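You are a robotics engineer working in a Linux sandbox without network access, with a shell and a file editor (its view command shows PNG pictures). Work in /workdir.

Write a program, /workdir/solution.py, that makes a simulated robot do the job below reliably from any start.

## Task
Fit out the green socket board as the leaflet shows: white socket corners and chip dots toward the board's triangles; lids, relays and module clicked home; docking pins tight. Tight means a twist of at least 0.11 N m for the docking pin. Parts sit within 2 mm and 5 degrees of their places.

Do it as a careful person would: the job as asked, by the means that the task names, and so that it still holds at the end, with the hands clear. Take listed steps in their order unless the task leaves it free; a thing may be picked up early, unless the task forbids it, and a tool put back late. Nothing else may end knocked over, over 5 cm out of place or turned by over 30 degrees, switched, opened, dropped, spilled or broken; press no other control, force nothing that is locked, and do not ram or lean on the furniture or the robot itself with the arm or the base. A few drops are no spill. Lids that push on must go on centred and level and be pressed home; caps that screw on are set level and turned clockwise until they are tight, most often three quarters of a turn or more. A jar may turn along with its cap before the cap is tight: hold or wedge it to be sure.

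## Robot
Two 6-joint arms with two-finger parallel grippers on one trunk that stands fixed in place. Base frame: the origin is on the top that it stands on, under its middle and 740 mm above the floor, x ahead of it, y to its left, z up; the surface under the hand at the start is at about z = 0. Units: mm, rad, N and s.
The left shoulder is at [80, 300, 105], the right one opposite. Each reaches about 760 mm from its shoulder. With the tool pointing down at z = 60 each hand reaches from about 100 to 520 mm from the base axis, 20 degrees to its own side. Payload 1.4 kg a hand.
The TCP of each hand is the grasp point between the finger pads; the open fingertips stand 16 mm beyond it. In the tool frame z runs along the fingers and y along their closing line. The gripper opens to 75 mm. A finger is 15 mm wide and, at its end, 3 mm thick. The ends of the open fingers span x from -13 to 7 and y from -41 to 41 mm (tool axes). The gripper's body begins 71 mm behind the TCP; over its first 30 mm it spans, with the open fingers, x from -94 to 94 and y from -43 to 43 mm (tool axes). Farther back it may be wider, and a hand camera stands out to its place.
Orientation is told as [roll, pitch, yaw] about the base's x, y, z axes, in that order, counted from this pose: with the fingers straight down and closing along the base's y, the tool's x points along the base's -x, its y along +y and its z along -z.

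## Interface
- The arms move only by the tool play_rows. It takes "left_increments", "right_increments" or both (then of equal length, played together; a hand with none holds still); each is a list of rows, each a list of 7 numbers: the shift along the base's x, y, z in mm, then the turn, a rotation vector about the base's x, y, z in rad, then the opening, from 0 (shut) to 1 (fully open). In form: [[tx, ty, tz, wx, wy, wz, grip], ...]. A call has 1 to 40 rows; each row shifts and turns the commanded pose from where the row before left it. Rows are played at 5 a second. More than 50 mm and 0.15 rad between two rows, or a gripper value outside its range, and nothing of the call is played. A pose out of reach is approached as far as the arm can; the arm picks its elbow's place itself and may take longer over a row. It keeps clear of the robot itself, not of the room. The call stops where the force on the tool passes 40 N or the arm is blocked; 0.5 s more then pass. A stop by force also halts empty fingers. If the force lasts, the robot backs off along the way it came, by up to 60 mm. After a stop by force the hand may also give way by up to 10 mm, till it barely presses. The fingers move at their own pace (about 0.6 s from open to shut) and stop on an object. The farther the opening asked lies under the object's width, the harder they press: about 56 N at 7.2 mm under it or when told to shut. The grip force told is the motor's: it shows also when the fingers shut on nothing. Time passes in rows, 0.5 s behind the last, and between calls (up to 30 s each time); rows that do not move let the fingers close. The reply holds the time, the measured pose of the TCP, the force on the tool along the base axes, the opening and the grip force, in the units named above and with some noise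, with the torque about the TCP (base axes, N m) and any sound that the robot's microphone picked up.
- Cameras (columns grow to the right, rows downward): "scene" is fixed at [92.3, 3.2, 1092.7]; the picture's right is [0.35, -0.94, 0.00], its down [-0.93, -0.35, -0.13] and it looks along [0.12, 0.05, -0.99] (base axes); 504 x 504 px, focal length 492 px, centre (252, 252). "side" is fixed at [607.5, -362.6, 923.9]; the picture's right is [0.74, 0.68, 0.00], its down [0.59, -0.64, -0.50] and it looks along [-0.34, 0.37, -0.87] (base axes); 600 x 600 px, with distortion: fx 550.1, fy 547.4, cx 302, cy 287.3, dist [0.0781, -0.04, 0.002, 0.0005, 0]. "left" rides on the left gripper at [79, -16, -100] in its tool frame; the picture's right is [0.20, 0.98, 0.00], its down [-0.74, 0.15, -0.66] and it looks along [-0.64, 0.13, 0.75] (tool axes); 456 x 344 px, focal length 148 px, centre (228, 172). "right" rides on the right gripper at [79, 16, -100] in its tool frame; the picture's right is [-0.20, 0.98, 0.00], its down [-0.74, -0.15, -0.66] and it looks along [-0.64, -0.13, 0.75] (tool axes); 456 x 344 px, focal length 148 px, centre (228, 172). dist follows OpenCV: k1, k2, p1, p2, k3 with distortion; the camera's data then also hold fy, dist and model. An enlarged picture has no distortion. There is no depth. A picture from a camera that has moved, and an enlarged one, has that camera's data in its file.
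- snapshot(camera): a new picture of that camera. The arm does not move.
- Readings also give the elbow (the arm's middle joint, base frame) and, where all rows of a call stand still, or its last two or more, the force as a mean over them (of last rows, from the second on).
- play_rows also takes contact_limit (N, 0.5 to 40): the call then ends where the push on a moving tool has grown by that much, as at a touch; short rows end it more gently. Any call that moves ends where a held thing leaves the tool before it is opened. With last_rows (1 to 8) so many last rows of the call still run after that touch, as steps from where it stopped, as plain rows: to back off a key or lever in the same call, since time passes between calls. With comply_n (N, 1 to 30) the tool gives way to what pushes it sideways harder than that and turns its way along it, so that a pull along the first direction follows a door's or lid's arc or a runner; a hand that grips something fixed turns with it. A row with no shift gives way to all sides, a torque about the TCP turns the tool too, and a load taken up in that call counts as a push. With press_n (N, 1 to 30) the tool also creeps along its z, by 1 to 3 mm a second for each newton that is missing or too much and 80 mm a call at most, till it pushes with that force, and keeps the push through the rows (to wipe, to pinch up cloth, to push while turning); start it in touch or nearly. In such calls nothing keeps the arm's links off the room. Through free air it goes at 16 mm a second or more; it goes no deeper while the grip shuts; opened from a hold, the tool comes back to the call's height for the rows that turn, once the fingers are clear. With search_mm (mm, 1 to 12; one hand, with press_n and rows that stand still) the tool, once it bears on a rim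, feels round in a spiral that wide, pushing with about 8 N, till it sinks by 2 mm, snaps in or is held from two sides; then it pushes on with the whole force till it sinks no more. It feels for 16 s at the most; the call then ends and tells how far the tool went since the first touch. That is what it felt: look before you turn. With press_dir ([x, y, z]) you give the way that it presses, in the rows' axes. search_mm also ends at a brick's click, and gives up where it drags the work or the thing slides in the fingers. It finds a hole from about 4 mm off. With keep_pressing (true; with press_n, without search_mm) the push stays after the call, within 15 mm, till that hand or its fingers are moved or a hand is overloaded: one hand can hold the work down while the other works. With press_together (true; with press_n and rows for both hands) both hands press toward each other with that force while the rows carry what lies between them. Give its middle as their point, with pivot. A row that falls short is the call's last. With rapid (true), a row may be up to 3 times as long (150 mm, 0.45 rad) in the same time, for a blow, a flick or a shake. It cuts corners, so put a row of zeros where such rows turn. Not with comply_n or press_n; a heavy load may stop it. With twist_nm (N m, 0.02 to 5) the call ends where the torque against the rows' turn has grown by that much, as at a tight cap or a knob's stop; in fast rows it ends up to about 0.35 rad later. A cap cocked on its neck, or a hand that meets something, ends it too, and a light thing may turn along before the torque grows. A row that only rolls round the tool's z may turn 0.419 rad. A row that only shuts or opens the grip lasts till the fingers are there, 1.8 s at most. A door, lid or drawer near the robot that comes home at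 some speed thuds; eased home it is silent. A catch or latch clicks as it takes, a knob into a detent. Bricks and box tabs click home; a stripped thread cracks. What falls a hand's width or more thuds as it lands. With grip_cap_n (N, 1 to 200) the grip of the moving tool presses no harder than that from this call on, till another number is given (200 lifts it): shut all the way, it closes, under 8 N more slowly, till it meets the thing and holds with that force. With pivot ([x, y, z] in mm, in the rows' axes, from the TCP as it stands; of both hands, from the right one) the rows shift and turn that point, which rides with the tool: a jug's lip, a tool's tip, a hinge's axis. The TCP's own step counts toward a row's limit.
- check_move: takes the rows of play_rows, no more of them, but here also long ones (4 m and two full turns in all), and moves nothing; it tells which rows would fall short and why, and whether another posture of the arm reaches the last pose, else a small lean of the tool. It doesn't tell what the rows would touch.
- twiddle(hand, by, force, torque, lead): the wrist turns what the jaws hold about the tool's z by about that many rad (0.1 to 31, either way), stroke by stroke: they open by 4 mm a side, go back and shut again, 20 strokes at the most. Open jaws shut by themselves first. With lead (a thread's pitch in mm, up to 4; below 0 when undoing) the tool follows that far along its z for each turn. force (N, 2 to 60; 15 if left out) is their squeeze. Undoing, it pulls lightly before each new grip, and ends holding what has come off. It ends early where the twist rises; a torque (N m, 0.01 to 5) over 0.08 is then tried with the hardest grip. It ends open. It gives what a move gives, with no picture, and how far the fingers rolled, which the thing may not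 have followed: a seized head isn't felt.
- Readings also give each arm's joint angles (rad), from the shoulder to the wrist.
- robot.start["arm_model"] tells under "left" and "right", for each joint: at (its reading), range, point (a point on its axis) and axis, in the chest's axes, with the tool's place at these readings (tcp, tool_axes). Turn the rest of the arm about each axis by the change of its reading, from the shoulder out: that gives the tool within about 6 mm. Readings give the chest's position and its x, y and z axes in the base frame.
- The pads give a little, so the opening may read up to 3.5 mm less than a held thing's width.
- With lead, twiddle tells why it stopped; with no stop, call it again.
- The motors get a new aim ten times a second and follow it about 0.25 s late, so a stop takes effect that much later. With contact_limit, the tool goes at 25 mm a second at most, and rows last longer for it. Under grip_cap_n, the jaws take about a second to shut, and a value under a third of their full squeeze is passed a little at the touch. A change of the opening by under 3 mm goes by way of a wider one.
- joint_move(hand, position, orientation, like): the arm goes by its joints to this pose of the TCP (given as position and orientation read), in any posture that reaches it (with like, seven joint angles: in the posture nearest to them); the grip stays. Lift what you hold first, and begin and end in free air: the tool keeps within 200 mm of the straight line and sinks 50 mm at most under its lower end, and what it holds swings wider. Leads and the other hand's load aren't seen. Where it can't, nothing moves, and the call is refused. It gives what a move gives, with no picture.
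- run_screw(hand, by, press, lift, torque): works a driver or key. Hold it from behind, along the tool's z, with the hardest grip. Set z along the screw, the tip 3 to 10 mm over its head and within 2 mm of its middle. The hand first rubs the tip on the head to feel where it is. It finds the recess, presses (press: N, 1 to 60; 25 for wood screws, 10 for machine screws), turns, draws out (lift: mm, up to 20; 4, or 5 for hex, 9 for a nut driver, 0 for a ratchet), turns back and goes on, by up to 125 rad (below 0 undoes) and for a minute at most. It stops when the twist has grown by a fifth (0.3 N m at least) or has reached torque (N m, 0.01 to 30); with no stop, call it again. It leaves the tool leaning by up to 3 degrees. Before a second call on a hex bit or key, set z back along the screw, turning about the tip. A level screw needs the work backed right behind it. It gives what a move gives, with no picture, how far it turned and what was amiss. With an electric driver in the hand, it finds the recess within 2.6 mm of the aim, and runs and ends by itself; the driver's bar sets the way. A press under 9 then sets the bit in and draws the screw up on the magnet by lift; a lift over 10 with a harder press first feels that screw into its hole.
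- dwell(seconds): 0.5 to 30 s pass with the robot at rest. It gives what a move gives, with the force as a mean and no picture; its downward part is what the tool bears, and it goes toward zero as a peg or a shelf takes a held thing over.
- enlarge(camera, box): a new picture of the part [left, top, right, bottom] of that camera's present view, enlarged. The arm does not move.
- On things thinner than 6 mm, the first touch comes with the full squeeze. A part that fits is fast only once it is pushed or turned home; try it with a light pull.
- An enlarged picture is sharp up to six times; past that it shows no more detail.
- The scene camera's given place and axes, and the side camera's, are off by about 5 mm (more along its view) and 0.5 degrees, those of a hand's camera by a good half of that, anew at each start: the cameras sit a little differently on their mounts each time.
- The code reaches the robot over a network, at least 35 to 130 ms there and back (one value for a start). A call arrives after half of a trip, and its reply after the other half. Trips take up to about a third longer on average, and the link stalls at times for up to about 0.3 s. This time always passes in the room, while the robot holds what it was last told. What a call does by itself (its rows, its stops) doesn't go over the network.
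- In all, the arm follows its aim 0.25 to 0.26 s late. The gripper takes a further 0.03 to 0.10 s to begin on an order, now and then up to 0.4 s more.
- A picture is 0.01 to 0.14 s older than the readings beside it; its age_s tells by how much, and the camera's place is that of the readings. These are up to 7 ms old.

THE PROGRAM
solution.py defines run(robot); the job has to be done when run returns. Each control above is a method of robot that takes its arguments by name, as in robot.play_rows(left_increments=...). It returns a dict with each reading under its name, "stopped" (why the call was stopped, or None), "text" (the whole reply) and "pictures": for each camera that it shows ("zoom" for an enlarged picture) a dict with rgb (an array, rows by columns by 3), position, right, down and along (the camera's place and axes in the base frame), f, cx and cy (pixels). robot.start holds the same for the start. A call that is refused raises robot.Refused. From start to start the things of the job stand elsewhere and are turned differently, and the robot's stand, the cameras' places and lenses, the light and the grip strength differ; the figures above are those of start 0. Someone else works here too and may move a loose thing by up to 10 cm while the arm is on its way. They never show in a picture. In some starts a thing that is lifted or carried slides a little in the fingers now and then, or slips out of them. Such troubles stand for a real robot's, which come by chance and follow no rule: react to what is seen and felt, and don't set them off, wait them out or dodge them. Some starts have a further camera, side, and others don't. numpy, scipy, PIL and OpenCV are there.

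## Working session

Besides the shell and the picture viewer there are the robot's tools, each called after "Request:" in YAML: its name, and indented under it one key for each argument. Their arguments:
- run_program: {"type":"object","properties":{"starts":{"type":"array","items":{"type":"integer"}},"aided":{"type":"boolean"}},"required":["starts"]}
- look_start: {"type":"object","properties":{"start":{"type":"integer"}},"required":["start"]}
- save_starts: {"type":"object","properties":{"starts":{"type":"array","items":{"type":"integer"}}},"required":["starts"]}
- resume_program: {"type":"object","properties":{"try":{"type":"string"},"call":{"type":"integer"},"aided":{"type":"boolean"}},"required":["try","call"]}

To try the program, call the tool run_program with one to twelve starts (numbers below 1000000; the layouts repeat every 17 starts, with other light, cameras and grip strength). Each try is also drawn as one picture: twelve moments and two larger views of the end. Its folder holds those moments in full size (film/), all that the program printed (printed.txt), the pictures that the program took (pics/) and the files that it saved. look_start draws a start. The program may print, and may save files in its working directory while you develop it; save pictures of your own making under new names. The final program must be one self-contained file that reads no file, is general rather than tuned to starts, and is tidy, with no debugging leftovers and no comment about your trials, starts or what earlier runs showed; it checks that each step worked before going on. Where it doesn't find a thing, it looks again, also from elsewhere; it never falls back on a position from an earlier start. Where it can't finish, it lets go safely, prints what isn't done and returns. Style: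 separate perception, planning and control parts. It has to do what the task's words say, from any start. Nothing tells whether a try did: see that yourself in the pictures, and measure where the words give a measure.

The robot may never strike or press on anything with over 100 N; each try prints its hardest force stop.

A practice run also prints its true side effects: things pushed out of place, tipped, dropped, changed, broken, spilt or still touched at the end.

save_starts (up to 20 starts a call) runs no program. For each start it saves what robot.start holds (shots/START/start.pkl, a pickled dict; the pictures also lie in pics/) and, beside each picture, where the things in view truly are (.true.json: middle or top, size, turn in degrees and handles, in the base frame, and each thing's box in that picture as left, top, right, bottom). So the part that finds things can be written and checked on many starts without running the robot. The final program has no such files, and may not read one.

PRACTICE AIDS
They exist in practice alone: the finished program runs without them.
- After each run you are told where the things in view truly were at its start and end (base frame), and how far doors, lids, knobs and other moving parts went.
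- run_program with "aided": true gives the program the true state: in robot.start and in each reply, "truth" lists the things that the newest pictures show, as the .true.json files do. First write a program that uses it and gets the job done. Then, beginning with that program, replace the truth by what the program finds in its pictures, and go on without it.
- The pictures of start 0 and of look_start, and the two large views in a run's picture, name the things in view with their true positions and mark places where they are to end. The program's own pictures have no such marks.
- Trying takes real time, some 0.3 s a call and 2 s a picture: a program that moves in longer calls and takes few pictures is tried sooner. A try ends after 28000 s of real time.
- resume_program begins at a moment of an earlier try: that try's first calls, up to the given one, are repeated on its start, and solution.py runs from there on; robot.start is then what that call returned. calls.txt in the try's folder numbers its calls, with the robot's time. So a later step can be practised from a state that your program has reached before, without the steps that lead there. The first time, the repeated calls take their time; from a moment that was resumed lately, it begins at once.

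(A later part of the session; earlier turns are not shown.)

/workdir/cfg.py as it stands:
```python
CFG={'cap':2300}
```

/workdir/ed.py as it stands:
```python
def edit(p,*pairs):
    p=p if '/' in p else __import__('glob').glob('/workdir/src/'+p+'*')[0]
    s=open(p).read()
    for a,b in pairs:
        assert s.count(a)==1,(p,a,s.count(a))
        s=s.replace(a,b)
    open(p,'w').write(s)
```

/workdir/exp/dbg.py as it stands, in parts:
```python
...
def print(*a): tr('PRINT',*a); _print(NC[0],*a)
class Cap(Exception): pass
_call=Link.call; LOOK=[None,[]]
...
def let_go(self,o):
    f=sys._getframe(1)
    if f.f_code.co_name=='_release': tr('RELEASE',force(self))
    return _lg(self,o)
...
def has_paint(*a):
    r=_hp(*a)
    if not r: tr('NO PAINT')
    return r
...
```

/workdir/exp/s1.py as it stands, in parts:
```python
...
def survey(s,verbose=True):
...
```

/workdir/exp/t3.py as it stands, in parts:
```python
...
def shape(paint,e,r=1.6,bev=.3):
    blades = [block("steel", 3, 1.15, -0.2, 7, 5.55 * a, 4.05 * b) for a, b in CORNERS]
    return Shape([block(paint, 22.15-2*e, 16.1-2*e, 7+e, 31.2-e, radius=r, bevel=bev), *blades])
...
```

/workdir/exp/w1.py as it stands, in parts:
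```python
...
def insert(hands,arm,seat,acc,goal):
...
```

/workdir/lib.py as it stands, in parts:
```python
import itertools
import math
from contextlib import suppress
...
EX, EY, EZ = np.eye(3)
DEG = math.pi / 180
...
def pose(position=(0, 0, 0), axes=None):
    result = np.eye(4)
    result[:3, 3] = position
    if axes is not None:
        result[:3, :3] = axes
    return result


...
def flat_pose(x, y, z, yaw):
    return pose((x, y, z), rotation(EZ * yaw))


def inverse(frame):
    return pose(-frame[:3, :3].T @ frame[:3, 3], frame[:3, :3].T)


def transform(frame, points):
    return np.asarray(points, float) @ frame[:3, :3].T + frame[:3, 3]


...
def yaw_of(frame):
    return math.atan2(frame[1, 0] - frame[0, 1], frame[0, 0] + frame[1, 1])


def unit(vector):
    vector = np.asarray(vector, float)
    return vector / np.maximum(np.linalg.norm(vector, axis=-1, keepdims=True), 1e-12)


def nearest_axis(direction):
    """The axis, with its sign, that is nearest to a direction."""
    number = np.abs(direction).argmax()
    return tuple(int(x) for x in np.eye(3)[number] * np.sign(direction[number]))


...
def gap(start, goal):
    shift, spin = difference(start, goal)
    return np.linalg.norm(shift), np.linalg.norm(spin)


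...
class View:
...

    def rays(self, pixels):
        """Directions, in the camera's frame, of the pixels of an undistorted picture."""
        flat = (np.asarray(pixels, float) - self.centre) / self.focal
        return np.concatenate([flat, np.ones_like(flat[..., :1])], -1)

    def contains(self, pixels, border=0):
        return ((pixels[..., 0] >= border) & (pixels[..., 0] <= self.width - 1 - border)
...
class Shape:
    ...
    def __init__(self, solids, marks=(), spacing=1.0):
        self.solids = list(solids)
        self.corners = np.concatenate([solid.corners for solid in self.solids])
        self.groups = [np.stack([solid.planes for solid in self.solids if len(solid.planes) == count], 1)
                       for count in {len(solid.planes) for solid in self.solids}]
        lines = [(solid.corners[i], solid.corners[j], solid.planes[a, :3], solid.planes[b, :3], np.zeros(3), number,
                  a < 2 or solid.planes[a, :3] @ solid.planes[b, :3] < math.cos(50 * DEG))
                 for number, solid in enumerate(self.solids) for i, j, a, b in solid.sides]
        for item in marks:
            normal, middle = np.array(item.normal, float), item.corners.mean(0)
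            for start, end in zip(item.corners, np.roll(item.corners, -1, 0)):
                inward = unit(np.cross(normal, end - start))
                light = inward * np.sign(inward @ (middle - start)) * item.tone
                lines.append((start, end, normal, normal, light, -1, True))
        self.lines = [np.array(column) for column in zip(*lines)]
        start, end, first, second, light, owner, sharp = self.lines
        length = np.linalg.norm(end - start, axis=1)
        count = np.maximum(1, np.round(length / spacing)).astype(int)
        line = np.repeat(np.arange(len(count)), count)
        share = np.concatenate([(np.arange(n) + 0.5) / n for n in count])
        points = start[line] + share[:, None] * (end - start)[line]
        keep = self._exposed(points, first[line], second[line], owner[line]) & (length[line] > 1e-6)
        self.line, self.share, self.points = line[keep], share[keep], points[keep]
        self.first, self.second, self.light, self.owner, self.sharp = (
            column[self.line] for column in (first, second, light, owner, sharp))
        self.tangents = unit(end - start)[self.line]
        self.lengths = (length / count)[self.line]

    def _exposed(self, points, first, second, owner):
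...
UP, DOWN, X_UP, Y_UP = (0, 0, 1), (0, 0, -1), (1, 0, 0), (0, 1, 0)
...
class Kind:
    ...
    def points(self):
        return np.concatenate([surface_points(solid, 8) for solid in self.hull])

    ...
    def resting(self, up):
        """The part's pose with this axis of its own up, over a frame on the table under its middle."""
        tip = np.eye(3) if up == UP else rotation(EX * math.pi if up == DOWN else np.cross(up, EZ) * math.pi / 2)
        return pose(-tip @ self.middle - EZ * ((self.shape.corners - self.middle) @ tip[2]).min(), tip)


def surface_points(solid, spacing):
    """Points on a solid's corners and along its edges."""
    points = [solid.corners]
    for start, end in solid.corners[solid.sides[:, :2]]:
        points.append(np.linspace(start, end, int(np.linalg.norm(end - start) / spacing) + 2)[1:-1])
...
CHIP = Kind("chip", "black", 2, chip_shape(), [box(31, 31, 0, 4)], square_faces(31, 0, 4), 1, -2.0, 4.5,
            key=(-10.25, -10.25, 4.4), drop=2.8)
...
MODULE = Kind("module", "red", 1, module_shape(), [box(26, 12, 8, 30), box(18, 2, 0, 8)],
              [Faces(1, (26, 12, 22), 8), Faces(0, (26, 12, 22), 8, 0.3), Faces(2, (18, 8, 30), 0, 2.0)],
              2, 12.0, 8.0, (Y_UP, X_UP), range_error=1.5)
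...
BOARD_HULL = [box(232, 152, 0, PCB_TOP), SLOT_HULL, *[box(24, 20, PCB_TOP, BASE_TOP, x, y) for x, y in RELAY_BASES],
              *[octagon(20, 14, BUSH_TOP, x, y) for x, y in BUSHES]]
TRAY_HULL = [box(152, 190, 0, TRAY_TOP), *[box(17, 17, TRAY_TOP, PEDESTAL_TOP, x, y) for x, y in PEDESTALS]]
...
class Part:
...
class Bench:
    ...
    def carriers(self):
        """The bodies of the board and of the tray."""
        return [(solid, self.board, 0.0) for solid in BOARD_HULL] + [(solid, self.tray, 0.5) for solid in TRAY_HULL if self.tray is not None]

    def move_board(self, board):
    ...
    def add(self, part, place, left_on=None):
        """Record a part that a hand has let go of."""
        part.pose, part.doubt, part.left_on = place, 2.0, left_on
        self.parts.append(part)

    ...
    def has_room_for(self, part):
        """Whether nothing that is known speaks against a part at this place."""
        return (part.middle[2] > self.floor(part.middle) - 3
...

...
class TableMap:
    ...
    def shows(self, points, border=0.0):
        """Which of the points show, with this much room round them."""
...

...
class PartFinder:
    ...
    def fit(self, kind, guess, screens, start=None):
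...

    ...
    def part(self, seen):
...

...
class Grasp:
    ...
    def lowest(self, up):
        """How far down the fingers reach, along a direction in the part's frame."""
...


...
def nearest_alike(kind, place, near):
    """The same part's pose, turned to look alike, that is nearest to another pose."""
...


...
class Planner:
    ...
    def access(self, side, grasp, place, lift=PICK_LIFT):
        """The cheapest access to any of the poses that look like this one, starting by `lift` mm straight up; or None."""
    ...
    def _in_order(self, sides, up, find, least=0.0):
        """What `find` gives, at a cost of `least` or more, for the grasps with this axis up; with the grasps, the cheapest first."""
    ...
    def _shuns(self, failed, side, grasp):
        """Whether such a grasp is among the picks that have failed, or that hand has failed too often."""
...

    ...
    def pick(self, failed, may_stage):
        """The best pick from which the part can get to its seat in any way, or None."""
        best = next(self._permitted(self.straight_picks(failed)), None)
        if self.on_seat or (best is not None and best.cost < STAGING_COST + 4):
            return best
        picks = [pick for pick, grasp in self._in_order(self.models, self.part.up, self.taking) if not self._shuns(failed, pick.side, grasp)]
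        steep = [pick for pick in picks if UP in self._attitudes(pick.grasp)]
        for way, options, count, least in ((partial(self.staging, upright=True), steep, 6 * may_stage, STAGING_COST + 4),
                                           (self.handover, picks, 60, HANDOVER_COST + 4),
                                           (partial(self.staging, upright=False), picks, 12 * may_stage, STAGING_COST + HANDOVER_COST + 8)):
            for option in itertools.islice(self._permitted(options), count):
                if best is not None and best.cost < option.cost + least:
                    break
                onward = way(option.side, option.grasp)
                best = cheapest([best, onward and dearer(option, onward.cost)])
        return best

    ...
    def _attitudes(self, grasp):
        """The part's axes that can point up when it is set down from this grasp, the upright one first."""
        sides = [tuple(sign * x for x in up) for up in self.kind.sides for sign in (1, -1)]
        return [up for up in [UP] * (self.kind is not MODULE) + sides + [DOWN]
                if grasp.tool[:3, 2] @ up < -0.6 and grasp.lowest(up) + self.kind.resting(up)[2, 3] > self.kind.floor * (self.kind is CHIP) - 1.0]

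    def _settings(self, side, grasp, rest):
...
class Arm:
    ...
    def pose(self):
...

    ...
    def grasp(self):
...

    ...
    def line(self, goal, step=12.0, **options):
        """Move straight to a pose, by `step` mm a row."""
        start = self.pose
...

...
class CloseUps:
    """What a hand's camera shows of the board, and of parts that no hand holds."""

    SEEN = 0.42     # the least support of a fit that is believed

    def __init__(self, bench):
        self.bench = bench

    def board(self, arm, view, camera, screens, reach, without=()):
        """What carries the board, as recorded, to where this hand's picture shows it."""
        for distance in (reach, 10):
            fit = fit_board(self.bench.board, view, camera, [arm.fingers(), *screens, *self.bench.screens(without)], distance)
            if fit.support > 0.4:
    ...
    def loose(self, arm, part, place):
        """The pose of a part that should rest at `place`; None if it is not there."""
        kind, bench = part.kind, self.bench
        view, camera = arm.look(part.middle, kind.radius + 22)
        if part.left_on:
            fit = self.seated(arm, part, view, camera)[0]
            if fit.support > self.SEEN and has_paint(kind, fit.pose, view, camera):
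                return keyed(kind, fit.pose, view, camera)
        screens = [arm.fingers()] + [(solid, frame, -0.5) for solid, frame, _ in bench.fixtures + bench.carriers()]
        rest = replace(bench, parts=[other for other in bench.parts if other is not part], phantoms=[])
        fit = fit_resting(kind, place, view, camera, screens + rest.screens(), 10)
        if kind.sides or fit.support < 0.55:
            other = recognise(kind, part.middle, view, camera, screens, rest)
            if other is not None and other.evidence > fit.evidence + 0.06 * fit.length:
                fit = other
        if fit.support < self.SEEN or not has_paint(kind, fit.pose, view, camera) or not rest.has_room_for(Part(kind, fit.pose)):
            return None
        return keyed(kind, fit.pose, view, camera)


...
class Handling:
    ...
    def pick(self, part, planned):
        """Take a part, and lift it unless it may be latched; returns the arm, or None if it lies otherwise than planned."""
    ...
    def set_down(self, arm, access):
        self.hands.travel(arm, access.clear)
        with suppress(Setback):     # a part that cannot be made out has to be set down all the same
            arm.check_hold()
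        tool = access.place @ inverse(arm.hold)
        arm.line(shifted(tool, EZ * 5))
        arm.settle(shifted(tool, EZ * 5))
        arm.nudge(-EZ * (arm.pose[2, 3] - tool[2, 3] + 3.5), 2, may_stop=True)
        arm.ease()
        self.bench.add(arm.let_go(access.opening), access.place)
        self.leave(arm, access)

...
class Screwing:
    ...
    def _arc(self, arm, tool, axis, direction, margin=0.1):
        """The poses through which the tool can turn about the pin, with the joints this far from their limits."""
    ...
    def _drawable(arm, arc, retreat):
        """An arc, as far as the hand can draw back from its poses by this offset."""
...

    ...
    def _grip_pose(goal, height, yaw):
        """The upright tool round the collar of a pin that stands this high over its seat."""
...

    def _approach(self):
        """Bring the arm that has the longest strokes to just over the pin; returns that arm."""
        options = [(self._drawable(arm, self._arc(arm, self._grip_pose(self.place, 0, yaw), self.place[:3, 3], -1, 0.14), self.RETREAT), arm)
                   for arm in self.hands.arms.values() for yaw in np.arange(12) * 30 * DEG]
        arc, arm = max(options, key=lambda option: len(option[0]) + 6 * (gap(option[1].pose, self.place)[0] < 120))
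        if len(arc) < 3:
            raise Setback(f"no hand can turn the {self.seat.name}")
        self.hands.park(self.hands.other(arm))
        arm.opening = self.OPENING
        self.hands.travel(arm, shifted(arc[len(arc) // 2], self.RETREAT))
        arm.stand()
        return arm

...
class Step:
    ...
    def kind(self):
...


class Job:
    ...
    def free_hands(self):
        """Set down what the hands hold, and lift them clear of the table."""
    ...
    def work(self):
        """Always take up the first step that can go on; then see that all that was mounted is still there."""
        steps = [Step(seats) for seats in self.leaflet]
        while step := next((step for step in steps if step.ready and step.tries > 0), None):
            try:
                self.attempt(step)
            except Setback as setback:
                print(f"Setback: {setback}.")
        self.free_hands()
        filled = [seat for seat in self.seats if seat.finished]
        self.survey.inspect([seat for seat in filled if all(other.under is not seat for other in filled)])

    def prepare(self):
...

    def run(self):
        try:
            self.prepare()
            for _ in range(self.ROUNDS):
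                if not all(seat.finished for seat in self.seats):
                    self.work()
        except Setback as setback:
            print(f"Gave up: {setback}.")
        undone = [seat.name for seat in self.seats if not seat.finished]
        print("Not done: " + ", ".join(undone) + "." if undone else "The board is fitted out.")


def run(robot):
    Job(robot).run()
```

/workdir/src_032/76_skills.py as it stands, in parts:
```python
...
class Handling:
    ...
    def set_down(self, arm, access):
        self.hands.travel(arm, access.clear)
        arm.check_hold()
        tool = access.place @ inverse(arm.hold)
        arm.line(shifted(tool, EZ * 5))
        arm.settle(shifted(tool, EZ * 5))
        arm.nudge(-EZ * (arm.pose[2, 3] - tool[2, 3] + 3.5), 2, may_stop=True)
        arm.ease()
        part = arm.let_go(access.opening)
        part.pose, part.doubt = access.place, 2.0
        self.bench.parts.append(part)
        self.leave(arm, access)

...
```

```bash
cd /workdir && cat src/40_arm_model.py src/45_table.py src/47_parts.py
```

```text
# ======================================================================
# Perception: where a hand and its camera truly are
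# ======================================================================

PAD = np.array([0.0, 0.0, 8.0])


def tool_reading(readings, side):
    axes = Rotation.from_euler("xyz", readings[f"{side}_orientation"]).as_matrix() @ TOOL_DOWN
    return pose(readings[f"{side}_position"], axes)


class ArmModel:
    """An arm as its motors read it (`nominal`) and as it truly stands (`actual`), with its camera's mount."""

    DOUBT = np.array([2.5 * DEG] * 6 + [3.0] * 3 + [0.3 * DEG] * 3 + [8.0, 8.0, 3.0] + [0.6 * DEG] * 2)

    def __init__(self, start, side):
        chest = pose(start["chest position"], Rotation.from_matrix(np.array(start["chest axes"]).T).as_matrix())
        self.side = side
        self.nominal, self.actual = (Kinematics(start["arm_model"][side], chest) for _ in range(2))
        self.base = self.nominal.base
        self.wide = View(start["pictures"][side])
        self.given_mount = inverse(self.nominal.tool) @ self.wide.frame
        self.board_sights = []
        self.finger_sight = None
        self.set_errors(np.zeros(len(self.DOUBT)))

    def set_errors(self, errors):
        """Six joint offsets, the camera's shift and turn on its mount, and the shift and tilt of the arm's foot."""
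        self.errors = errors
        self.actual.at = self.nominal.at - errors[:6]
        self.mount = nudged(self.given_mount, errors[6:12])
        foot = pose([*self.base, 0])
        self.foot = np.append(self.base + errors[12:14], 0)
        self.actual.stand = nudged(foot, np.append(errors[12:], 0)) @ inverse(foot)

    def calibrate(self):
        """Set the errors so that all sightings agree with where the fingers and the board are."""
        def residuals(errors):
            self.set_errors(errors)
            terms = [errors / self.DOUBT]
            if self.finger_sight is not None:
                terms.append((transform(inverse(self.mount), PAD) - self.finger_sight) / 0.4)
            for joints, seen, place in self.board_sights:
                shift, spin = difference(self.actual.chain(joints)[0] @ self.mount @ seen, place)
                terms += [shift / 0.5, spin / (0.1 * DEG)]
            return np.concatenate(terms)

        self.set_errors(least_squares(residuals, self.errors, x_scale=self.DOUBT, loss="soft_l1", f_scale=2.5, ftol=1e-5).x)


# ======================================================================
# Perception: the table as a whole
# ======================================================================

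def stitched(tiles):
    """One view from rows of enlarged pictures, each of which has its own exposure."""
    rows = [[tile["rgb"] + np.float32(1) for tile in row] for row in tiles]
    for above, row in zip([None] + rows, rows):
        if above is not None:
            row[0] *= np.median(above[0][-1].sum(1) / row[0][0].sum(1))
        for left, tile in zip(row, row[1:]):
            tile *= np.median(left[:, -1].sum(1) / tile[:, 0].sum(1))
    whole = np.vstack([np.hstack(row) for row in rows])
    return View({**tiles[0][0], "rgb": np.clip(whole * 105 / np.median(whole), 1, 255)})


def morph(mask, operation, size):
    return cv2.morphologyEx(mask.astype(np.uint8), operation, np.ones((size, size), np.uint8)) > 0


TINTS = {"grey": (0.0, -0.04), "brown": (0.39, -0.62), "orange": (0.65, -0.92), "red": (1.15, -0.08),
         "blue": (-0.55, 0.57), "green": (-0.62, -0.28)}     # logarithms of red and of blue over green
GLEAMING_BROWN = (0.33, -0.3)


def tint_of(logarithms):
    return logarithms[..., [0, 2]] - logarithms[..., 1:2]


def sort_tints(tint):
    """Where each paint is the nearest one. Brown and orange are not told apart, nor black and grey."""
    nearest = np.argmin([np.linalg.norm(tint - np.float32(known), axis=-1) for known in TINTS.values()], 0)
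    paints = {name: nearest == number for number, name in enumerate(TINTS)}
    gleaming = np.linalg.norm(tint - np.float32(GLEAMING_BROWN), axis=-1) < 0.16
    paints["brown"] = paints["orange"] = paints["brown"] | paints["orange"] | gleaming
    return {**paints, "black": paints["grey"]}


def within_reach(x, y):
    return (x > 10) & (np.abs(y) < 520) & (np.hypot(x - 60, np.abs(y) - 280) < 600)


class TableMap:
    """A picture laid onto a level plane just over the table, with its points sorted by colour."""

    LOW, HIGH, LEVEL, PIXEL = np.array([-20.0, -620.0]), np.array([700.0, 620.0]), 12.0, 1.25

    def __init__(self, view, camera, screens):
        self.view, self.camera, self.screens = view, camera, screens
        x, y = np.meshgrid(*[np.arange(low, high, self.PIXEL) for low, high in zip(self.LOW, self.HIGH)], indexing="ij")
        pixels = view.project(transform(inverse(camera), np.dstack([x, y, np.full_like(x, self.LEVEL)])))
        colours = cv2.remap(cv2.GaussianBlur(view.rgb, (0, 0), 1.0), pixels.astype(np.float32), None, cv2.INTER_LINEAR)
        self.seen = view.contains(pixels, 2)
        self.seen &= ~self.cover(screens)
        self.within_reach = within_reach(x, y)
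        self.logarithms = logarithms = np.log(colours + np.float32(4))
        tint, light = tint_of(logarithms), logarithms.max(2)
        self.paints = {name: self.seen & paint for name, paint in sort_tints(tint).items()}
        bluish = self.paints["grey"] & (tint[..., 1] - tint[..., 0] > 0.16)
        mat = bluish if bluish.sum() > 0.1 * self.seen.sum() else self.seen
        mat = mat if mat.any() else ~mat
        self.light = light - np.median(light[mat])
        self.paints["black"] = self.paints["grey"] & (self.light < -0.8)
        self.things = self.seen & (np.linalg.norm(tint - np.median(tint[mat], 0), axis=2) > 0.1) | self.paints["black"]
        self.paints["grey"] &= self.things

    def cells(self, points):
        """The rows and columns at which points in space show."""
        eye = self.camera[:3, 3]
        stretch = (eye[2] - self.LEVEL) / np.maximum(eye[2] - points[:, 2:], 0.05 * eye[2])
        return (eye[:2] + (points[:, :2] - eye[:2]) * stretch - self.LOW) / self.PIXEL

    def point(self, cell, z):
        """The point at some height that shows at a row and column."""
        eye = self.camera[:3, 3]
        return eye + (np.append(self.LOW + np.asarray(cell) * self.PIXEL, self.LEVEL) - eye) * (eye[2] - z) / (eye[2] - self.LEVEL)

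    def cover(self, bodies, grow=0.0):
        """Where the bodies show."""
        mask = np.zeros(self.seen.shape, np.uint8)
        for body, frame, extra in bodies:
            for solid in getattr(body, "solids", [body]):
                outline = cv2.convexHull(np.round(self.cells(transform(frame, solid.corners))[:, ::-1]).astype(np.int32))
                cv2.fillConvexPoly(mask, outline, 1)
                if extra + grow > 0:
                    cv2.polylines(mask, [outline], True, 1, max(1, round(2 * (extra + grow) / self.PIXEL)))
        return mask > 0

    def shows(self, points, border=0.0):
        """Which of the points show, with this much room round them."""
        seen = morph(self.seen, cv2.MORPH_ERODE, 1 + 2 * round(border / self.PIXEL))
        return ndimage.map_coordinates(seen, self.cells(points).T, order=0)

    def changed_since(self, first):
        """Where the map differs from an earlier one of the same camera."""
        change, both = self.logarithms - first.logarithms, self.seen & first.seen
        return morph(both & (np.abs(change - np.median(change[both], 0)).max(2) > 0.3), cv2.MORPH_OPEN, 3)

    def patches(self, mask, least, most=np.inf):
        """The connected pieces of a mask with areas in this range (mm2), the largest first, as rows and columns."""
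        _, labels, stats, _ = cv2.connectedComponentsWithStats(mask.astype(np.uint8))
        areas = stats[:, cv2.CC_STAT_AREA] * self.PIXEL ** 2
        return [np.argwhere(labels == label) for label in np.argsort(-areas) if label and least <= areas[label] <= most]

    def track(self, shape, place, screens):
        """The fit of a large flat thing that should lie at this pose."""
        doubt = spread([4, 4, 1], [0.1 * DEG, 0.1 * DEG, 2 * DEG])
        return fit_shape(shape, place, doubt, [(self.view, self.camera)], self.screens + screens)

    def _slab_guesses(self, cells, size):
        """Poses of a rectangle that has a corner in a corner of a patch, and a side along one of its long sides."""
        hull = cv2.approxPolyDP(cv2.convexHull(cells.astype(np.int32)), 3, True)[:, 0]
        outline = np.array([self.point(cell, self.LEVEL) for cell in hull])
        guesses = []
        for side in sorted(np.roll(outline, -1, 0) - outline, key=lambda side: -np.linalg.norm(side))[:3]:
            for quarter, corner in itertools.product(range(4), CORNERS):
                frame = flat_pose(0, 0, 0, math.atan2(side[1], side[0]) + quarter * math.pi / 2)
                local = transform(inverse(frame), outline)[:, :2] * corner
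                guess = frame @ pose([*(local.max(0) - np.array(size) / 2) * corner, 0])
                if all((gap(guess, other) > np.array([15, 4 * DEG])).any() for other in guesses):
                    guesses.append(guess)
        return guesses

    def find_slab(self, shape, size, mask, screens=()):
        """The best fit of a large flat thing, which shows in a mask with this size unless it is partly hidden; or None."""
        doubt = spread([30, 30, 6], [0.6 * DEG, 0.6 * DEG, 4 * DEG])
        fits = [search_shape(shape, guess, doubt, self.view, self.camera, 30, [*self.screens, *screens], tries=1)
                for cells in self.patches(morph(mask, cv2.MORPH_CLOSE, 7), 5000, 45000)[:3]
                for guess in self._slab_guesses(cells, size)]
        best = max(fits, key=lambda fit: fit.evidence, default=None)
        return best if best is not None and best.support > 0.45 else None

    def find_board(self, screens=()):
        return self.find_slab(BOARD_SHAPE, (180, 150), self.paints["green"], screens)

    def find_tray(self, bench):
        pale = self.paints["grey"] & (self.light > 0) & ~self.cover([(BOARD_HULL[0], bench.board, 6.0), *bench.fixtures])
        return self.find_slab(TRAY_SHAPE, (152, 190), morph(pale, cv2.MORPH_OPEN, 5))

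    def find_leaflet(self, bench):
        """The body of the leaflet that stands behind the board, or None."""
        paper = ndimage.binary_fill_holes(morph(self.things & (self.light > -0.2), cv2.MORPH_CLOSE, 3) | ~self.seen)
        paper &= self.seen & ~self.cover([(BOARD_HULL[0], bench.board, 6.0)])
        for cells in self.patches(morph(paper, cv2.MORPH_OPEN, 45), 15000):
            hull = cv2.approxPolyDP(cv2.convexHull(cells.astype(np.int32)), 3, True)[:, 0]
            corners = np.array([self.point(cell, 0) for cell in hull])
            for start, end in zip(corners, np.roll(corners, -1, 0)):
                ends = transform(inverse(bench.board), sorted([start, end], key=lambda corner: corner[1]))
                if ends[0, 0] > 60 and ends[1, 0] < -60 and 100 < ends[:, 1].min() and ends[:, 1].max() < 260:
                    return leaflet_body(*transform(bench.board, ends)[:, :2])
        return None

    def find_strangers(self, bench):
        """Bodies over whatever stands on the table and is not known; at the table's rim they are tall."""
        bodies = []
        unknown = morph(self.things & ~self.cover(bench.bodies(), 7.0), cv2.MORPH_OPEN, 5)
        for cells in self.patches(unknown, 200):
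            squares = cells // 60
            for square in np.unique(squares, axis=0):
                hull = cv2.convexHull(cells[(squares == square).all(1)].astype(np.int32))
                outline = np.array([self.point(cell, 0)[:2] for cell in cv2.approxPolyDP(hull, 2, True)[:, 0]])
                if len(outline) > 2:
                    rim = np.abs(outline[:, 1]).min() > 490 or outline[:, 0].min() > 640
                    bodies.append((prism("", outline, 0, 250 if rim else 45), np.eye(4), 2.0))
        return bodies


# ======================================================================
# Perception: finding the parts on maps of the table
# ======================================================================

def keyed(kind, place, view, camera):
    """The pose, turned by quarters so that the part's white spot lies where the picture shows it."""
    if kind.key is None or place[2, 2] < 0:
        return place
    poses = [place @ turn(EZ, quarter * math.pi / 2) for quarter in range(4)]
    spots = at_height(circle(3, count=8), 0) + kind.key
    pixels = view.project(transform(inverse(camera), [transform(other, spots) for other in poses]))
    white = np.median(cv2.remap(view.rgb, pixels.astype(np.float32), None, cv2.INTER_LINEAR).min(2), axis=1)
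    return poses[white.argmax()] if white.max() > 1.4 * np.sort(white)[-2] else place


@dataclass
class Sighting:
    kind: Kind
    fit: Fit
    score: float    # how well its edges and its colour agree with the picture, up to 1
    shown: float    # the share of it that nothing hides

    @property
    def merit(self):
        return self.score * self.shown * math.sqrt(self.fit.length)

    @property
    def convincing(self):
        return self.score > 0.13 and self.fit.support > 0.42

    @property
    def sure(self):
        return self.score > 0.28 and self.fit.support > 0.6 and self.shown > 0.95


class PartFinder:
    """Explains the coloured patches on a map by parts that rest there."""

    def __init__(self, table, bench, first=None):
        """Parts on the board and on the tray are sought only where the map differs from a `first` one."""
        self.table, self.bench = table, bench
        self.carried = table.cover(bench.carriers(), 4.0)
        self.open = table.within_reach & ~self.carried & ~table.cover(bench.fixtures)
        if first is not None:
            self.open |= self.carried & table.changed_since(first)
        self.pedestals = table.cover([(CHIP.screen, place, 4.0) for place in bench.pedestals()])
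        self.black = table.paints["black"] & ~table.cover([(SLOT_HULL, bench.board, 2.5)])
        self.explained = {}

    def screens(self, middle, without=()):
        """What may hide a part at this point."""
        eye, probes = self.table.camera[:3, 3], at_height(circle(70, *middle[:2], 8), middle[2])
        bodies = self.table.screens + [(solid, frame, -0.5) for solid, frame, _ in self.bench.bodies(without, strangers=False)]
        return [(body, frame, grow) for body, frame, grow in bodies
                if body.hides(transform(inverse(frame), eye), transform(inverse(frame), probes), grow + 25).any()]

    def paint(self, kind):
        if kind is CHIP:
            return self.black | (self.table.paints["green"] & ~self.carried)
        return self.black if kind.paint == "black" else self.table.paints[kind.paint]

    def free(self, without=()):
        """Where the map shows no known part."""
        return self.table.seen & ~self.table.cover([(part.kind.screen, part.pose, 1.5) for part in self.bench.parts if part not in without])

    def judge(self, kind, fit, free):
        body = [(kind.screen, fit.pose, 0.0)]
        inside, paint = self.table.cover(body), self.paint(kind)
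        shown = (inside & free).sum() / (inside.sum() + 1)
        around = self.table.cover(body, 7.0) & ~self.table.cover(body, 2.0) & free
        clutter = np.where(self.carried, paint & (self.open | self.pedestals), self.table.things)
        core = self.table.cover([(kind.core, fit.pose, 0.0)]) & free
        filled = paint[core].sum() / (core.sum() + 10)
        return Sighting(kind, fit, fit.support * (filled - clutter[around].sum() / (around.sum() + 20)), shown)

    def guesses(self, kind, cell):
        """Poses in which the part could rest with its middle showing at this cell."""
        foot = self.table.point(cell, 0)
        for up in kind.attitudes:
            rest = kind.resting(up)
            height = transform(rest, kind.middle)[2]
            floor = self.bench.floor(foot, (self.table.point(cell, 1) - foot)[:2], height)
            turns = 1 if up[2] == 0 else 4 if kind is SOCKET or (kind is CHIP and up == DOWN) else kind.turns
            for yaw in np.arange(0, 2 * math.pi / turns - 1e-3, 15 * DEG):
                yield up, flat_pose(*self.table.point(cell, floor + height)[:2], floor, yaw) @ rest

    def fit(self, kind, guess, screens, start=None):
        doubt = spread([10, 10, 0.3], [0.5 * DEG, 0.5 * DEG, 10 * DEG])
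        return fit_shape(kind.shape, guess, doubt, [(self.table.view, self.table.camera)], screens, start, (3, 2, 1.3, 1.0))

    def explain(self, kind, cells, free):
        """The sighting of a part, resting in any way, that explains a patch best; None if there is none."""
        view, camera, middle = self.table.view, self.table.camera, cells.mean(0)
        reach = 10 + max(0, np.linalg.norm(cells - middle, axis=1).max() * self.table.PIXEL - kind.radius)
        screens, starts = self.screens(self.table.point(middle, 10)), {}
        for up, guess in self.guesses(kind, middle):
            slid = slide_shape(kind.shape, guess, view, camera, reach, screens, 4 if kind is SINK else 1)
            starts.setdefault(up, [(1.0, guess, guess)] * (kind is PIN)).extend((match, guess, start) for match, start in slid)
        sightings = [self.judge(kind, self.fit(kind, guess, screens, start), free) for found in starts.values()
                     for _, guess, start in sorted(found, key=lambda option: -option[0])[:5 if kind is SINK else 3]]
        return max(sightings, key=lambda seen: seen.merit * (1 + 0.2 * seen.fit.pose[2, 2]), default=None)

    def sightings(self, family):
        """Convincing sightings of these look-alike kinds, for the patches that no known part explains."""
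        free, found = self.free(), []
        mask = np.any([self.paint(kind) for kind in family], 0) & free & (self.open | self.pedestals & (CHIP in family))
        for cells in self.table.patches(morph(mask, cv2.MORPH_CLOSE, 5), 30 if PIN in family else 120, 7000)[:12]:
            options = []
            for kind in [CHIP] if self.pedestals[tuple(cells.T)].mean() > 0.5 else family:
                patch = kind, len(cells), *cells[0]
                if patch not in self.explained:
                    self.explained[patch] = self.explain(kind, cells, free)
                options.append(self.explained[patch])
            found.append(max(filter(None, options), key=lambda seen: seen.merit, default=None))
        return [seen for seen in found if seen is not None and seen.convincing and seen.shown > 0.7]

    def part(self, seen):
        return Part(seen.kind, keyed(seen.kind, seen.fit.pose, self.table.view, self.table.camera), 2.0 if seen.sure else 4.0)

    def still_there(self, part):
        """Whether the part lies where it is thought to, or cannot be seen there."""
        seen = self.judge(part.kind, self.fit(part.kind, part.pose, self.screens(part.middle, [part])), self.free([part]))
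        return seen.shown < 0.7 or (seen.convincing and gap(seen.fit.pose, part.pose)[0] < 7)

    def has_left(self, part):
        """Whether a mounted part's place is in view and shows neither its colour nor its edges."""
        core = self.table.cover([(part.kind.core, part.pose, 0.0)])
        shown = core & self.table.seen
        if shown.sum() < 0.7 * core.sum():
            return False
        fit = self.fit(part.kind, part.pose, self.screens(part.middle, [part]))
        return self.paint(part.kind)[shown].mean() < 0.2 or fit.support < 0.25


def discover(finders, bench):
    """Add to the bench the parts that it lacks, the most convincing first. Returns the parts that were passed over."""
    spare = []
    for family in LOOK_ALIKES:
        options = []
        while lacking := [kind for kind in family if bench.missing(kind) > 0]:
            options = []
            for finder in finders:
                options += [(seen, part) for seen in finder.sightings(lacking) for part in [finder.part(seen)]
                            if part.kind in lacking and bench.has_room_for(part)]
                if any(seen.sure for seen, _ in options):
                    break
            if not options:
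                break
            options.sort(key=lambda option: (option[0].sure, option[0].fit.support * min(option[0].score, 0.25) * option[0].shown))
            bench.parts.append(options.pop()[1])
        spare += [part for _, part in options if part.kind is PIN and bench.has_room_for(part)]
    return spare
```

```bash
cd /workdir && cat src/60_clearance.py src/62_routes.py; cat build.py
```

```text
# ======================================================================
# Planning: keeping the hand, its load and the arm clear of things
# ======================================================================

TIP = 16.0
FINGER_LEVELS = [(TIP, -6, 6, 0, 3), (2, -20, 6.5, 0, 5.3), (-19, -40, 7, 0, 9.5), (-33, -60, 7, 0, 16),
                 (-42, -94, 7, 0, 24), (-57, -94, 7, 0, 32)]


class Hand:
    """The room that a gripper takes at one opening: points in its tool frame, each with a distance to keep."""

    def __init__(self, side, opening):
        camera_y = -16 if side == "left" else 16
        rails = 112 + max(0, opening - 35)
        self.solids = finger_solids(opening, FINGER_LEVELS) + [box(100, rails, -80, -57, -40)]
        points = np.concatenate([surface_points(solid, 4 if solid.corners[:, 2].min() > 0 else 11) for solid in self.solids])
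        points = np.unique(points.round(2), axis=0)
        balls = np.array([(-44, 0, -z, 42) for z in (100, 130, 160)] + [(84, camera_y, -106, 24)]
                         + [(x, camera_y / 2, -128 + x / 4, 14) for x in (0, 20, 40, 60)], float)
        self.solids += [octagon(76, -175, -80, -44), box(36, 36, -124, -88, 84, camera_y), box(80, 24, -138, -105, 30, camera_y / 2)]
        self.points = np.concatenate([points, balls[:, :3]])
        self.margins = np.concatenate([0.5 + 0.06 * (TIP - points[:, 2]), balls[:, 3]])

    @cached_property
    def clutter(self):
        return Clutter((solid, np.eye(4), 0.0) for solid in self.solids)


@lru_cache(maxsize=None)
def _hand(side, opening):
    return Hand(side, opening)


def hand_at(side, opening):
    return _hand(side, round(opening))


def arm_balls(points):
    """Balls, as middles and radii, that cover the upper arm, the forearm and the wrist."""
    _, shoulder, elbow, wrist, side, _ = points
    middles = np.concatenate([np.linspace(shoulder, elbow, 6), np.linspace(elbow, wrist, 6)[1:], [side]])
    return middles, np.full(len(middles), 48.0)


class Clutter:
    """Convex bodies on the table, each given as a solid, its pose and how far to grow it."""

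    def __init__(self, bodies):
        self.bodies = list(bodies)
        count = max([len(solid.planes) for solid, _, _ in self.bodies], default=1)
        self.planes = np.zeros((len(self.bodies), count, 4), np.float32)
        self.low, self.high = np.zeros((2, len(self.bodies), 3))
        for number, (solid, frame, grow) in enumerate(self.bodies):
            planes = solid.planes @ inverse(frame) - [0, 0, 0, grow]
            self.planes[number] = planes[np.arange(count) % len(planes)]
            corners = transform(frame, solid.corners)
            self.low[number], self.high[number] = corners.min(0) - grow, corners.max(0) + grow

    def room(self, points, margins, enough=20.0):
        """The least distance of the points from any body, less their margins; `enough` at the most."""
        reach = (np.broadcast_to(margins, len(points)) + enough)[:, None]
        above, below = points + reach, points - reach
        bodies = np.flatnonzero(((self.low < above.max(0)) & (self.high > below.min(0))).all(1))
        if not len(bodies):
            return enough
        near = ((self.low[bodies, None] < above) & (self.high[bodies, None] > below)).all(2)
        body, point = np.nonzero(near)
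        if not len(body):
            return enough
        planes = self.planes[bodies[body]]
        distance = (np.einsum("nkj,nj->nk", planes[..., :3], points[point]) + planes[..., 3]).max(1)
        return min(enough, (distance - reach[point, 0]).min() + enough)


def arm_bodies(model, joints, opening):
    """An arm that stands still, as bodies for the other one to keep clear of."""
    tool, points, _ = model.actual.chain(joints)
    bodies = [(solid, tool, 8.0) for solid in hand_at(model.side, opening).solids]
    for start, end in zip(points[1:4], points[2:5]):
        axes = Rotation.align_vectors([end - start], [EZ])[0].as_matrix()
        bodies.append((octagon(90, -40, np.linalg.norm(end - start) + 40), pose(start, axes), 5.0))
    return bodies + [(octagon(150, -60, 75), pose(points[2]), 5.0)]


def backed(tool, distance):
    return shifted(tool, -tool[:3, 2] * distance)


def rest_pose(model, heading=28 * DEG, radius=205, height=140):
    """The hand pointing down, at a heading that counts outward from straight ahead."""
    heading *= 1 if model.side == "left" else -1
    position = model.base + radius * np.array([math.cos(heading), math.sin(heading)])
    return pose([*position, height], rotation(EZ * heading) @ TOOL_DOWN)


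def gateway(model, tool):
    """A pose over the open table from which the hand can head for a tool pose near the robot's body."""
    offset = tool[:2, 3] - model.base
    heading = math.atan2(offset[1], offset[0]) * (1 if model.side == "left" else -1)
    return rest_pose(model, np.clip(heading, -45 * DEG, 45 * DEG), 240)


class Mover:
    """One arm among the things on the table, with its fingers at some opening and perhaps a load."""

    JOINT_MARGIN = 0.04
    ANY_RADIUS = (0, 999)

    def __init__(self, model, clutter, opening, load=None, tips_on_table=False):
        self.model, self.arm, self.clutter = model, model.actual, clutter
        self.hand = hand_at(model.side, opening)
        self.points, self.margins = self.hand.points, self.hand.margins
        if load is not None:
            self.points, self.margins = np.concatenate([self.points, load]), np.append(self.margins, np.full(len(load), 0.5))
        self.off_table = self.points[:, 2] < (-4 if tips_on_table else np.inf)

    def reaches(self, tool):
        return self.arm.margin(tool) > self.JOINT_MARGIN

    def room(self, joints, enough):
        """How far the hand, its load and the arm stay from touching anything; `enough` at the most."""
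        tool, axes, _ = self.arm.chain(joints)
        points = transform(tool, self.points)
        middles, radii = arm_balls(axes)
        own = np.linalg.norm(points[::4, None] - middles[:6], axis=2) - radii[:6] - self.margins[::4, None] / 2
        return min(self.clutter.room(points, self.margins, enough), self.clutter.room(middles[4:], radii[4:], enough),
                   (points[:, 2] - self.margins)[self.off_table].min(), own.min())

    def fits(self, tool, room=0.0):
        return self.reaches(tool) and self.room(self.arm.solve(tool), room + 1) >= room

    def leaned(self, tool, pivot=None, room=None):
        """The pose, leaned about a point toward or away from the arm's base as little as it takes; else None."""
        pivot = tool[:3, 3] if pivot is None else pivot
        axis = np.cross(unit(np.append(pivot[:2] - self.arm.base, 0)), EZ)
        for lean in sorted(range(-45, 61, 3), key=abs):
            result = pose(pivot) @ turn(axis, lean * DEG) @ pose(-pivot) @ tool
            if self.reaches(result) if room is None else self.fits(result, room):
                return result
        return None

    def _lifted(self, joints, height, radius=ANY_RADIUS):
        tool = self.arm.chain(joints)[0]
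        offset = tool[:2, 3] - self.arm.base
        position = self.arm.base + unit(offset) * np.clip(np.linalg.norm(offset), *radius)
        result = self.leaned(pose([*position, max(height, tool[2, 3])], tool[:3, :3]))
        return joints if result is None else self.arm.solve(result)

    def _slack(self, route, worst):
        """The least room along a route beyond what is wanted, which is little at its ends; gives up below `worst`."""
        steps = np.array([route[0]] + joint_steps(self.arm, route, 14.0, 0.1))
        way = np.append(0, np.cumsum(np.abs(np.diff(steps, axis=0) * [350, 350, 300, 200, 170, 100]).max(1)))
        wanted = np.minimum(np.minimum(way, way[-1] - way) * 0.2 - 1.5, 12.0)
        slack = 0.0
        for joints, room in zip(steps[1:-1], wanted[1:-1]):
            slack = min(slack, self.room(joints, max(room, 0) + 1) - room)
            if slack < worst:
                break
        return slack

    def _arch(self, start, end, heading, radius, height):
        """A route at some height and range of radius; given a heading, the wrist does its turning there."""
        middle = [self._lifted(joints, height, radius) for joints in (start, end)]
        if heading is not None:
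            swing = self.arm.solve(rest_pose(self.model, heading))[0]
            middle[1:1] = [np.append(swing, joints[1:]) for joints in middle]
        return [start, self._lifted(start, height), *middle, self._lifted(end, height), end]

    def _arches(self, start, end):
        if gap(self.arm.chain(start)[0], self.arm.chain(end)[0])[0] < 45:
            yield [start, end]
        for way in itertools.product((None, -20 * DEG), (self.ANY_RADIUS, (190, 400), (230, 300)), (90, 115, 145, 200)):
            yield self._arch(start, end, *way)

    def _exits(self, joints):
        """These joint angles, and others with more room to which the way from them is free."""
        tool, random = self.arm.chain(joints)[0], np.random.default_rng(0)
        nearby = (nudged(backed(tool, random.uniform(0, 90)), random.normal(size=6) * [50, 50, 30, 0.2, 0.2, 0.2]) for _ in range(120))
        roomy = (self.arm.solve(other) for other in itertools.chain([gateway(self.model, tool)], nearby) if self.fits(other, 15))
        return [joints, *itertools.islice((other for other in roomy if self._slack([joints, other], -4) >= -4), 8)]

    def _detours(self, start, end):
        pairs = itertools.product(enumerate(self._exits(start)), enumerate(self._exits(end)))
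        for (_, first), (_, last) in sorted(pairs, key=lambda pair: pair[0][0] + pair[1][0]):
            yield [start, *self._arch(first, last, None, self.ANY_RADIUS, 0), end]

    def route(self, start, goal, allowed):
        """Joint waypoints from joint angles to a tool pose, over and round what is in the way; None if there are none."""
        best, most, end = None, -10.0, self.arm.solve(goal)
        for routes, enough in ((self._arches, 0), (self._detours, -5)):
            for route in routes(start, end) if best is None and end is not None else ():
                slack = self._slack(route, most)
                if slack > most and allowed(route):
                    best, most = route, slack
                if most >= enough:
                    break
        return best


def joint_steps(arm, route, shift, spin):
    """Joint angles along a route, so close together that the tool's steps stay under these sizes."""
    steps = []
    for start, end in zip(route, route[1:]):
        if np.abs(end - start).max() < 1e-4:
            continue
        tools = [arm.chain(joints)[0] for joints in np.linspace(start, end, 5)]
        longest = np.max([gap(a, b) for a, b in zip(tools, tools[1:])], axis=0)
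        steps += list(np.linspace(start, end, math.ceil(4.3 * (longest / [shift, spin]).max()) + 1)[1:])
    return steps or [route[-1]]
import sys,glob
parts=[open(f).read() for f in sorted(glob.glob('/workdir/src/*.py'))]
open('/workdir/lib.py','w').write(''.join(parts))
extra=''.join('\n\n'+open(f).read() for f in sys.argv[1:])
open('/workdir/solution.py','w').write(''.join(parts)+extra)
```

```bash
cd /workdir && cp -r src src_041 && grep -n "\.lines\b\|\.line\b\|\.covariance\|\.share\|\.owner" src/*.py | grep -v "arm.line\|taker.line\|self.line(" ; cat > /tmp/e.py <<'EOF'
import sys; sys.path.insert(0,'/workdir')
from ed import edit
edit('00_', ('import itertools\n', '''"""Fits out the socket board as its leaflet shows.

Perception fits the edges of known shapes to pictures: the fixed camera maps the table, and the hands' cameras
measure each part and its seat from near by. Planning chooses a hand, a grasp and a free way for every part,
with a handover or a stop on the table where one grasp will not do. Control carries that out and checks each
step by sight, feel or sound. After a setback the job frees the hands, looks again and plans anew.
"""

import itertools
'''))
edit('20_', ('''    def rays(self, pixels):
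        """Directions, in the camera's frame, of the pixels of an undistorted picture."""
        flat = (np.asarray(pixels, float) - self.centre) / self.focal
        return np.concatenate([flat, np.ones_like(flat[..., :1])], -1)

''', ''))
edit('25_', ('''        self.lines = [np.array(column) for column in zip(*lines)]
        start, end, first, second, light, owner, sharp = self.lines
''', '''        start, end, first, second, light, owner, sharp = (np.array(column) for column in zip(*lines))
'''), ('''        self.line, self.share, self.points = line[keep], share[keep], points[keep]
        self.first, self.second, self.light, self.owner, self.sharp = (
            column[self.line] for column in (first, second, light, owner, sharp))
        self.tangents = unit(end - start)[self.line]
        self.lengths = (length / count)[self.line]
''', '''        line, self.points = line[keep], points[keep]
        self.first, self.second, self.light, self.sharp = first[line], second[line], light[line], sharp[line]
        self.tangents, self.lengths = unit(end - start)[line], (length / count)[line]
'''))
edit('35_', ('''        return pose(-tip @ self.middle - EZ * ((self.shape.corners - self.middle) @ tip[2]).min(), tip)
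''', '''        return pose(-tip @ self.middle - EZ * ((self.shape.corners - self.middle) @ tip[2]).min(), tip)

    def settled(self, place):
        """The pose in which the part comes to rest when it is let go in this one, on or just over the table."""
        rest = self.resting(nearest_axis(place[2, :3]))
        return flat_pose(*transform(place, self.middle)[:2], 0, yaw_of(place @ inverse(rest))) @ rest
'''))
edit('38_', ('''        return [(solid, self.board, 0.0) for solid in BOARD_HULL] + [(solid, self.tray, 0.5) for solid in TRAY_HULL if self.tray is not None]
''', '''        tray = [] if self.tray is None else [(solid, self.tray, 0.5) for solid in TRAY_HULL]
        return [(solid, self.board, 0.0) for solid in BOARD_HULL] + tray
'''))
edit('66_', ('''        picks = [pick for pick, grasp in self._in_order(self.models, self.part.up, self.taking) if not self._shuns(failed, pick.side, grasp)]
''', '''        picks = [pick for pick, grasp in self._in_order(self.models, self.part.up, self.taking)
                 if not self._shuns(failed, pick.side, grasp)]
'''), ('''        return [up for up in [UP] * (self.kind is not MODULE) + sides + [DOWN]
                if grasp.tool[:3, 2] @ up < -0.6 and grasp.lowest(up) + self.kind.resting(up)[2, 3] > self.kind.floor * (self.kind is CHIP) - 1.0]
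''', '''        floor = (self.kind.floor if self.kind is CHIP else 0.0) - 1.0
        return [up for up in [UP] * (self.kind is not MODULE) + sides + [DOWN]
                if grasp.tool[:3, 2] @ up < -0.6 and grasp.lowest(up) + self.kind.resting(up)[2, 3] > floor]
'''))
edit('78_', ('''        options = [(self._drawable(arm, self._arc(arm, self._grip_pose(self.place, 0, yaw), self.place[:3, 3], -1, 0.14), self.RETREAT), arm)
                   for arm in self.hands.arms.values() for yaw in np.arange(12) * 30 * DEG]
''', '''        grips = [self._grip_pose(self.place, 0, yaw) for yaw in np.arange(12) * 30 * DEG]
        options = [(self._drawable(arm, self._arc(arm, grip, self.place[:3, 3], -1, 0.14), self.RETREAT), arm)
                   for arm in self.hands.arms.values() for grip in grips]
'''))
edit('75_', ('''    SEEN = 0.42     # the least support of a fit that is believed
''', '''    SEEN, BORNE_OUT = 0.42, 0.34    # the least support of a fit that is believed, and of one that agrees with the record
'''), ('''        if fit.support < self.SEEN or not has_paint(kind, fit.pose, view, camera) or not rest.has_room_for(Part(kind, fit.pose)):
''', '''        agrees = (gap(nearest_alike(kind, fit.pose, place), place) < np.array([4, 6 * DEG])).all()
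        least = self.BORNE_OUT if agrees else self.SEEN
        if fit.support < least or not has_paint(kind, fit.pose, view, camera) or not rest.has_room_for(Part(kind, fit.pose)):
'''))
edit('76_', ('''        self.bench.add(arm.let_go(access.opening), access.place)
''', '''        part = arm.let_go(access.opening)
        self.bench.add(part, part.kind.settled(access.place))
'''))
edit('80_', ('''    @property
    def seats(self):
        return [seat for seats in self.leaflet for seat in seats]
''', '''    def seats(self, finished):
        return [seat for seats in self.leaflet for seat in seats if seat.finished == finished]
'''), ('''        filled = [seat for seat in self.seats if seat.finished]
''', '''        filled = self.seats(finished=True)
'''), ('''        try:
            self.prepare()
            for _ in range(self.ROUNDS):
                if not all(seat.finished for seat in self.seats):
                    self.work()
        except Setback as setback:
            print(f"Gave up: {setback}.")
        undone = [seat.name for seat in self.seats if not seat.finished]
''', '''        for _ in range(self.ROUNDS):
            try:
                if self.survey.blind_spots is None:
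                    self.prepare()
                self.work()
                if not self.seats(finished=False):
                    break
            except Exception as fault:  # whatever it was, no part may be left in a hand
                print(f"Interrupted: {fault}.")
                with suppress(Setback):
                    self.free_hands()
        undone = [seat.name for seat in self.seats(finished=False)]
'''))
EOF
python3 /tmp/e.py && sed -i 's/class Cap(Exception)/class Cap(BaseException)/' exp/dbg.py && sed -n 120,175p exp/dbg.py
```

```text
src/25_shapes.py:113:        self.lines = [np.array(column) for column in zip(*lines)]
src/25_shapes.py:114:        start, end, first, second, light, owner, sharp = self.lines
src/25_shapes.py:121:        self.line, self.share, self.points = line[keep], share[keep], points[keep]
src/25_shapes.py:122:        self.first, self.second, self.light, self.owner, self.sharp = (
src/25_shapes.py:123:            column[self.line] for column in (first, second, light, owner, sharp))
src/25_shapes.py:124:        self.tangents = unit(end - start)[self.line]
src/25_shapes.py:125:        self.lengths = (length / count)[self.line]
def still(self,p):
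    r=_still(self,p)
    if not r: tr('GONE',show(p))
    return r
PartFinder.still_there=still
watch(PartFinder,'has_left',quiet=True,after=lambda s,a,r:show(a[0])+' %.2f %.2f'%(s.paint(a[0].kind)[s.table.cover([(a[0].kind.core,a[0].pose,0.)])].mean(),s.fit(a[0].kind,a[0].pose,s.screens(a[0].middle,[a[0]])).support))
_hp=has_paint
def has_paint(*a):
    r=_hp(*a)
    if not r: tr('NO PAINT')
    return r
watch(Bench,'move_board',quiet=True,after=lambda s,a,r:f1(s.board[:2,3]))
def save(job):
    b,h,S=job.bench,job.hands,job.survey; first=S.first
    small=type('M',(),{})
    D=dict(nc=NC[0],start=START[0],board=b.board,tray=b.tray,fixtures=b.fixtures,strangers=b.strangers,hidden=S.hidden,blind=S.blind_spots,camera=S.camera,
      parts=[(KINDS.index(p.kind),p.pose,p.doubt,p.mounted) for p in b.parts],seats=[[b.parts.index(s.part) if s.part else None for s in st] for st in job.leaflet],
      arms={s:(a.model.errors,a.opening) for s,a in h.arms.items()})
    for k in ('fixtures','strangers','hidden'): D[k]=[(so.corners.reshape(2,-1,3),f,g) for so,f,g in D[k]]
    if not os.path.exists('first.pkl'): pickle.dump((first.logarithms.astype(np.float16),first.seen),open('first.pkl','wb'))
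    if len(glob.glob('state*.pkl')): D['start']=None
    pickle.dump(D,open(f'state{NC[0]}.pkl','wb')); tr('STATE',NC[0],'t',h.link.readings['t'],'real %.0f cpu %.0f'%(time.time()-T0,time.process_time()))
import glob; START=[None]
_refresh=Survey.refresh
def refresh(self):
    if not any(a.part for a in self.hands.arms.values()) and sys._getframe(1).f_code.co_name=='attempt': save(JOB[0])
    return _refresh(self)
Survey.refresh=refresh
def load(robot,path):
    D=pickle.load(open(path,'rb')); d=os.path.dirname(path); now=robot.start
    START[0]=next(x for x in (pickle.load(open(p,'rb'))['start'] for p in glob.glob(d+'/state*.pkl')) if x)
    class R: start=START[0]
    job=Job(R); job.hands.link.robot=robot; job.hands.link.readings=now if 'left_position' in now else robot.dwell(seconds=.5); b,S=job.bench,job.survey; NC[0]=D['nc']
    for k in ('fixtures','strangers','hidden'): D[k]=[(Solid('',*c),f,g) for c,f,g in D[k]]
    b.board,b.tray,b.fixtures,b.strangers,S.hidden,S.blind_spots,S.camera=[D[k] for k in('board','tray','fixtures','strangers','hidden','blind','camera')]
    b.parts=[Part(KINDS[k],*x) for k,*x in D['parts']]; S.first=type('M',(),{})(); S.first.logarithms,S.first.seen=pickle.load(open(d+'/first.pkl','rb'))
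    for st,ix in zip(job.leaflet,D['seats']):
        for s,i in zip(st,ix): s.part=None if i is None else b.parts[i]; s.finished=i is not None
    for s,a in job.hands.arms.items(): a.model.set_errors(D['arms'][s][0]); a.opening=D['arms'][s][1]
    job.prepare=lambda:None
    return job
CFG={}
if os.path.exists('/workdir/cfg.py'): exec(open('/workdir/cfg.py').read())
def run(robot):
    if robot.start.get('t',0)>1 or 'arm_model' not in robot.start: job=load(robot,CFG['state'])
    else: START[0]=robot.start; job=Job(robot)
    JOB[0]=job
    if 'skip' in CFG: job.leaflet=[st for k,st in enumerate(job.leaflet) if k not in CFG['skip']]
    if 'hook' in CFG: CFG['hook'](job)
    try: job.run()
    except Cap: _print('CAPPED')
    except BaseException: tr(traceback.format_exc()); raise
    finally: flush(); _print('calls',NC[0],'t',job.hands.link.readings['t'],'real %.0f cpu %.0f'%(time.time()-T0,time.process_time()))
```

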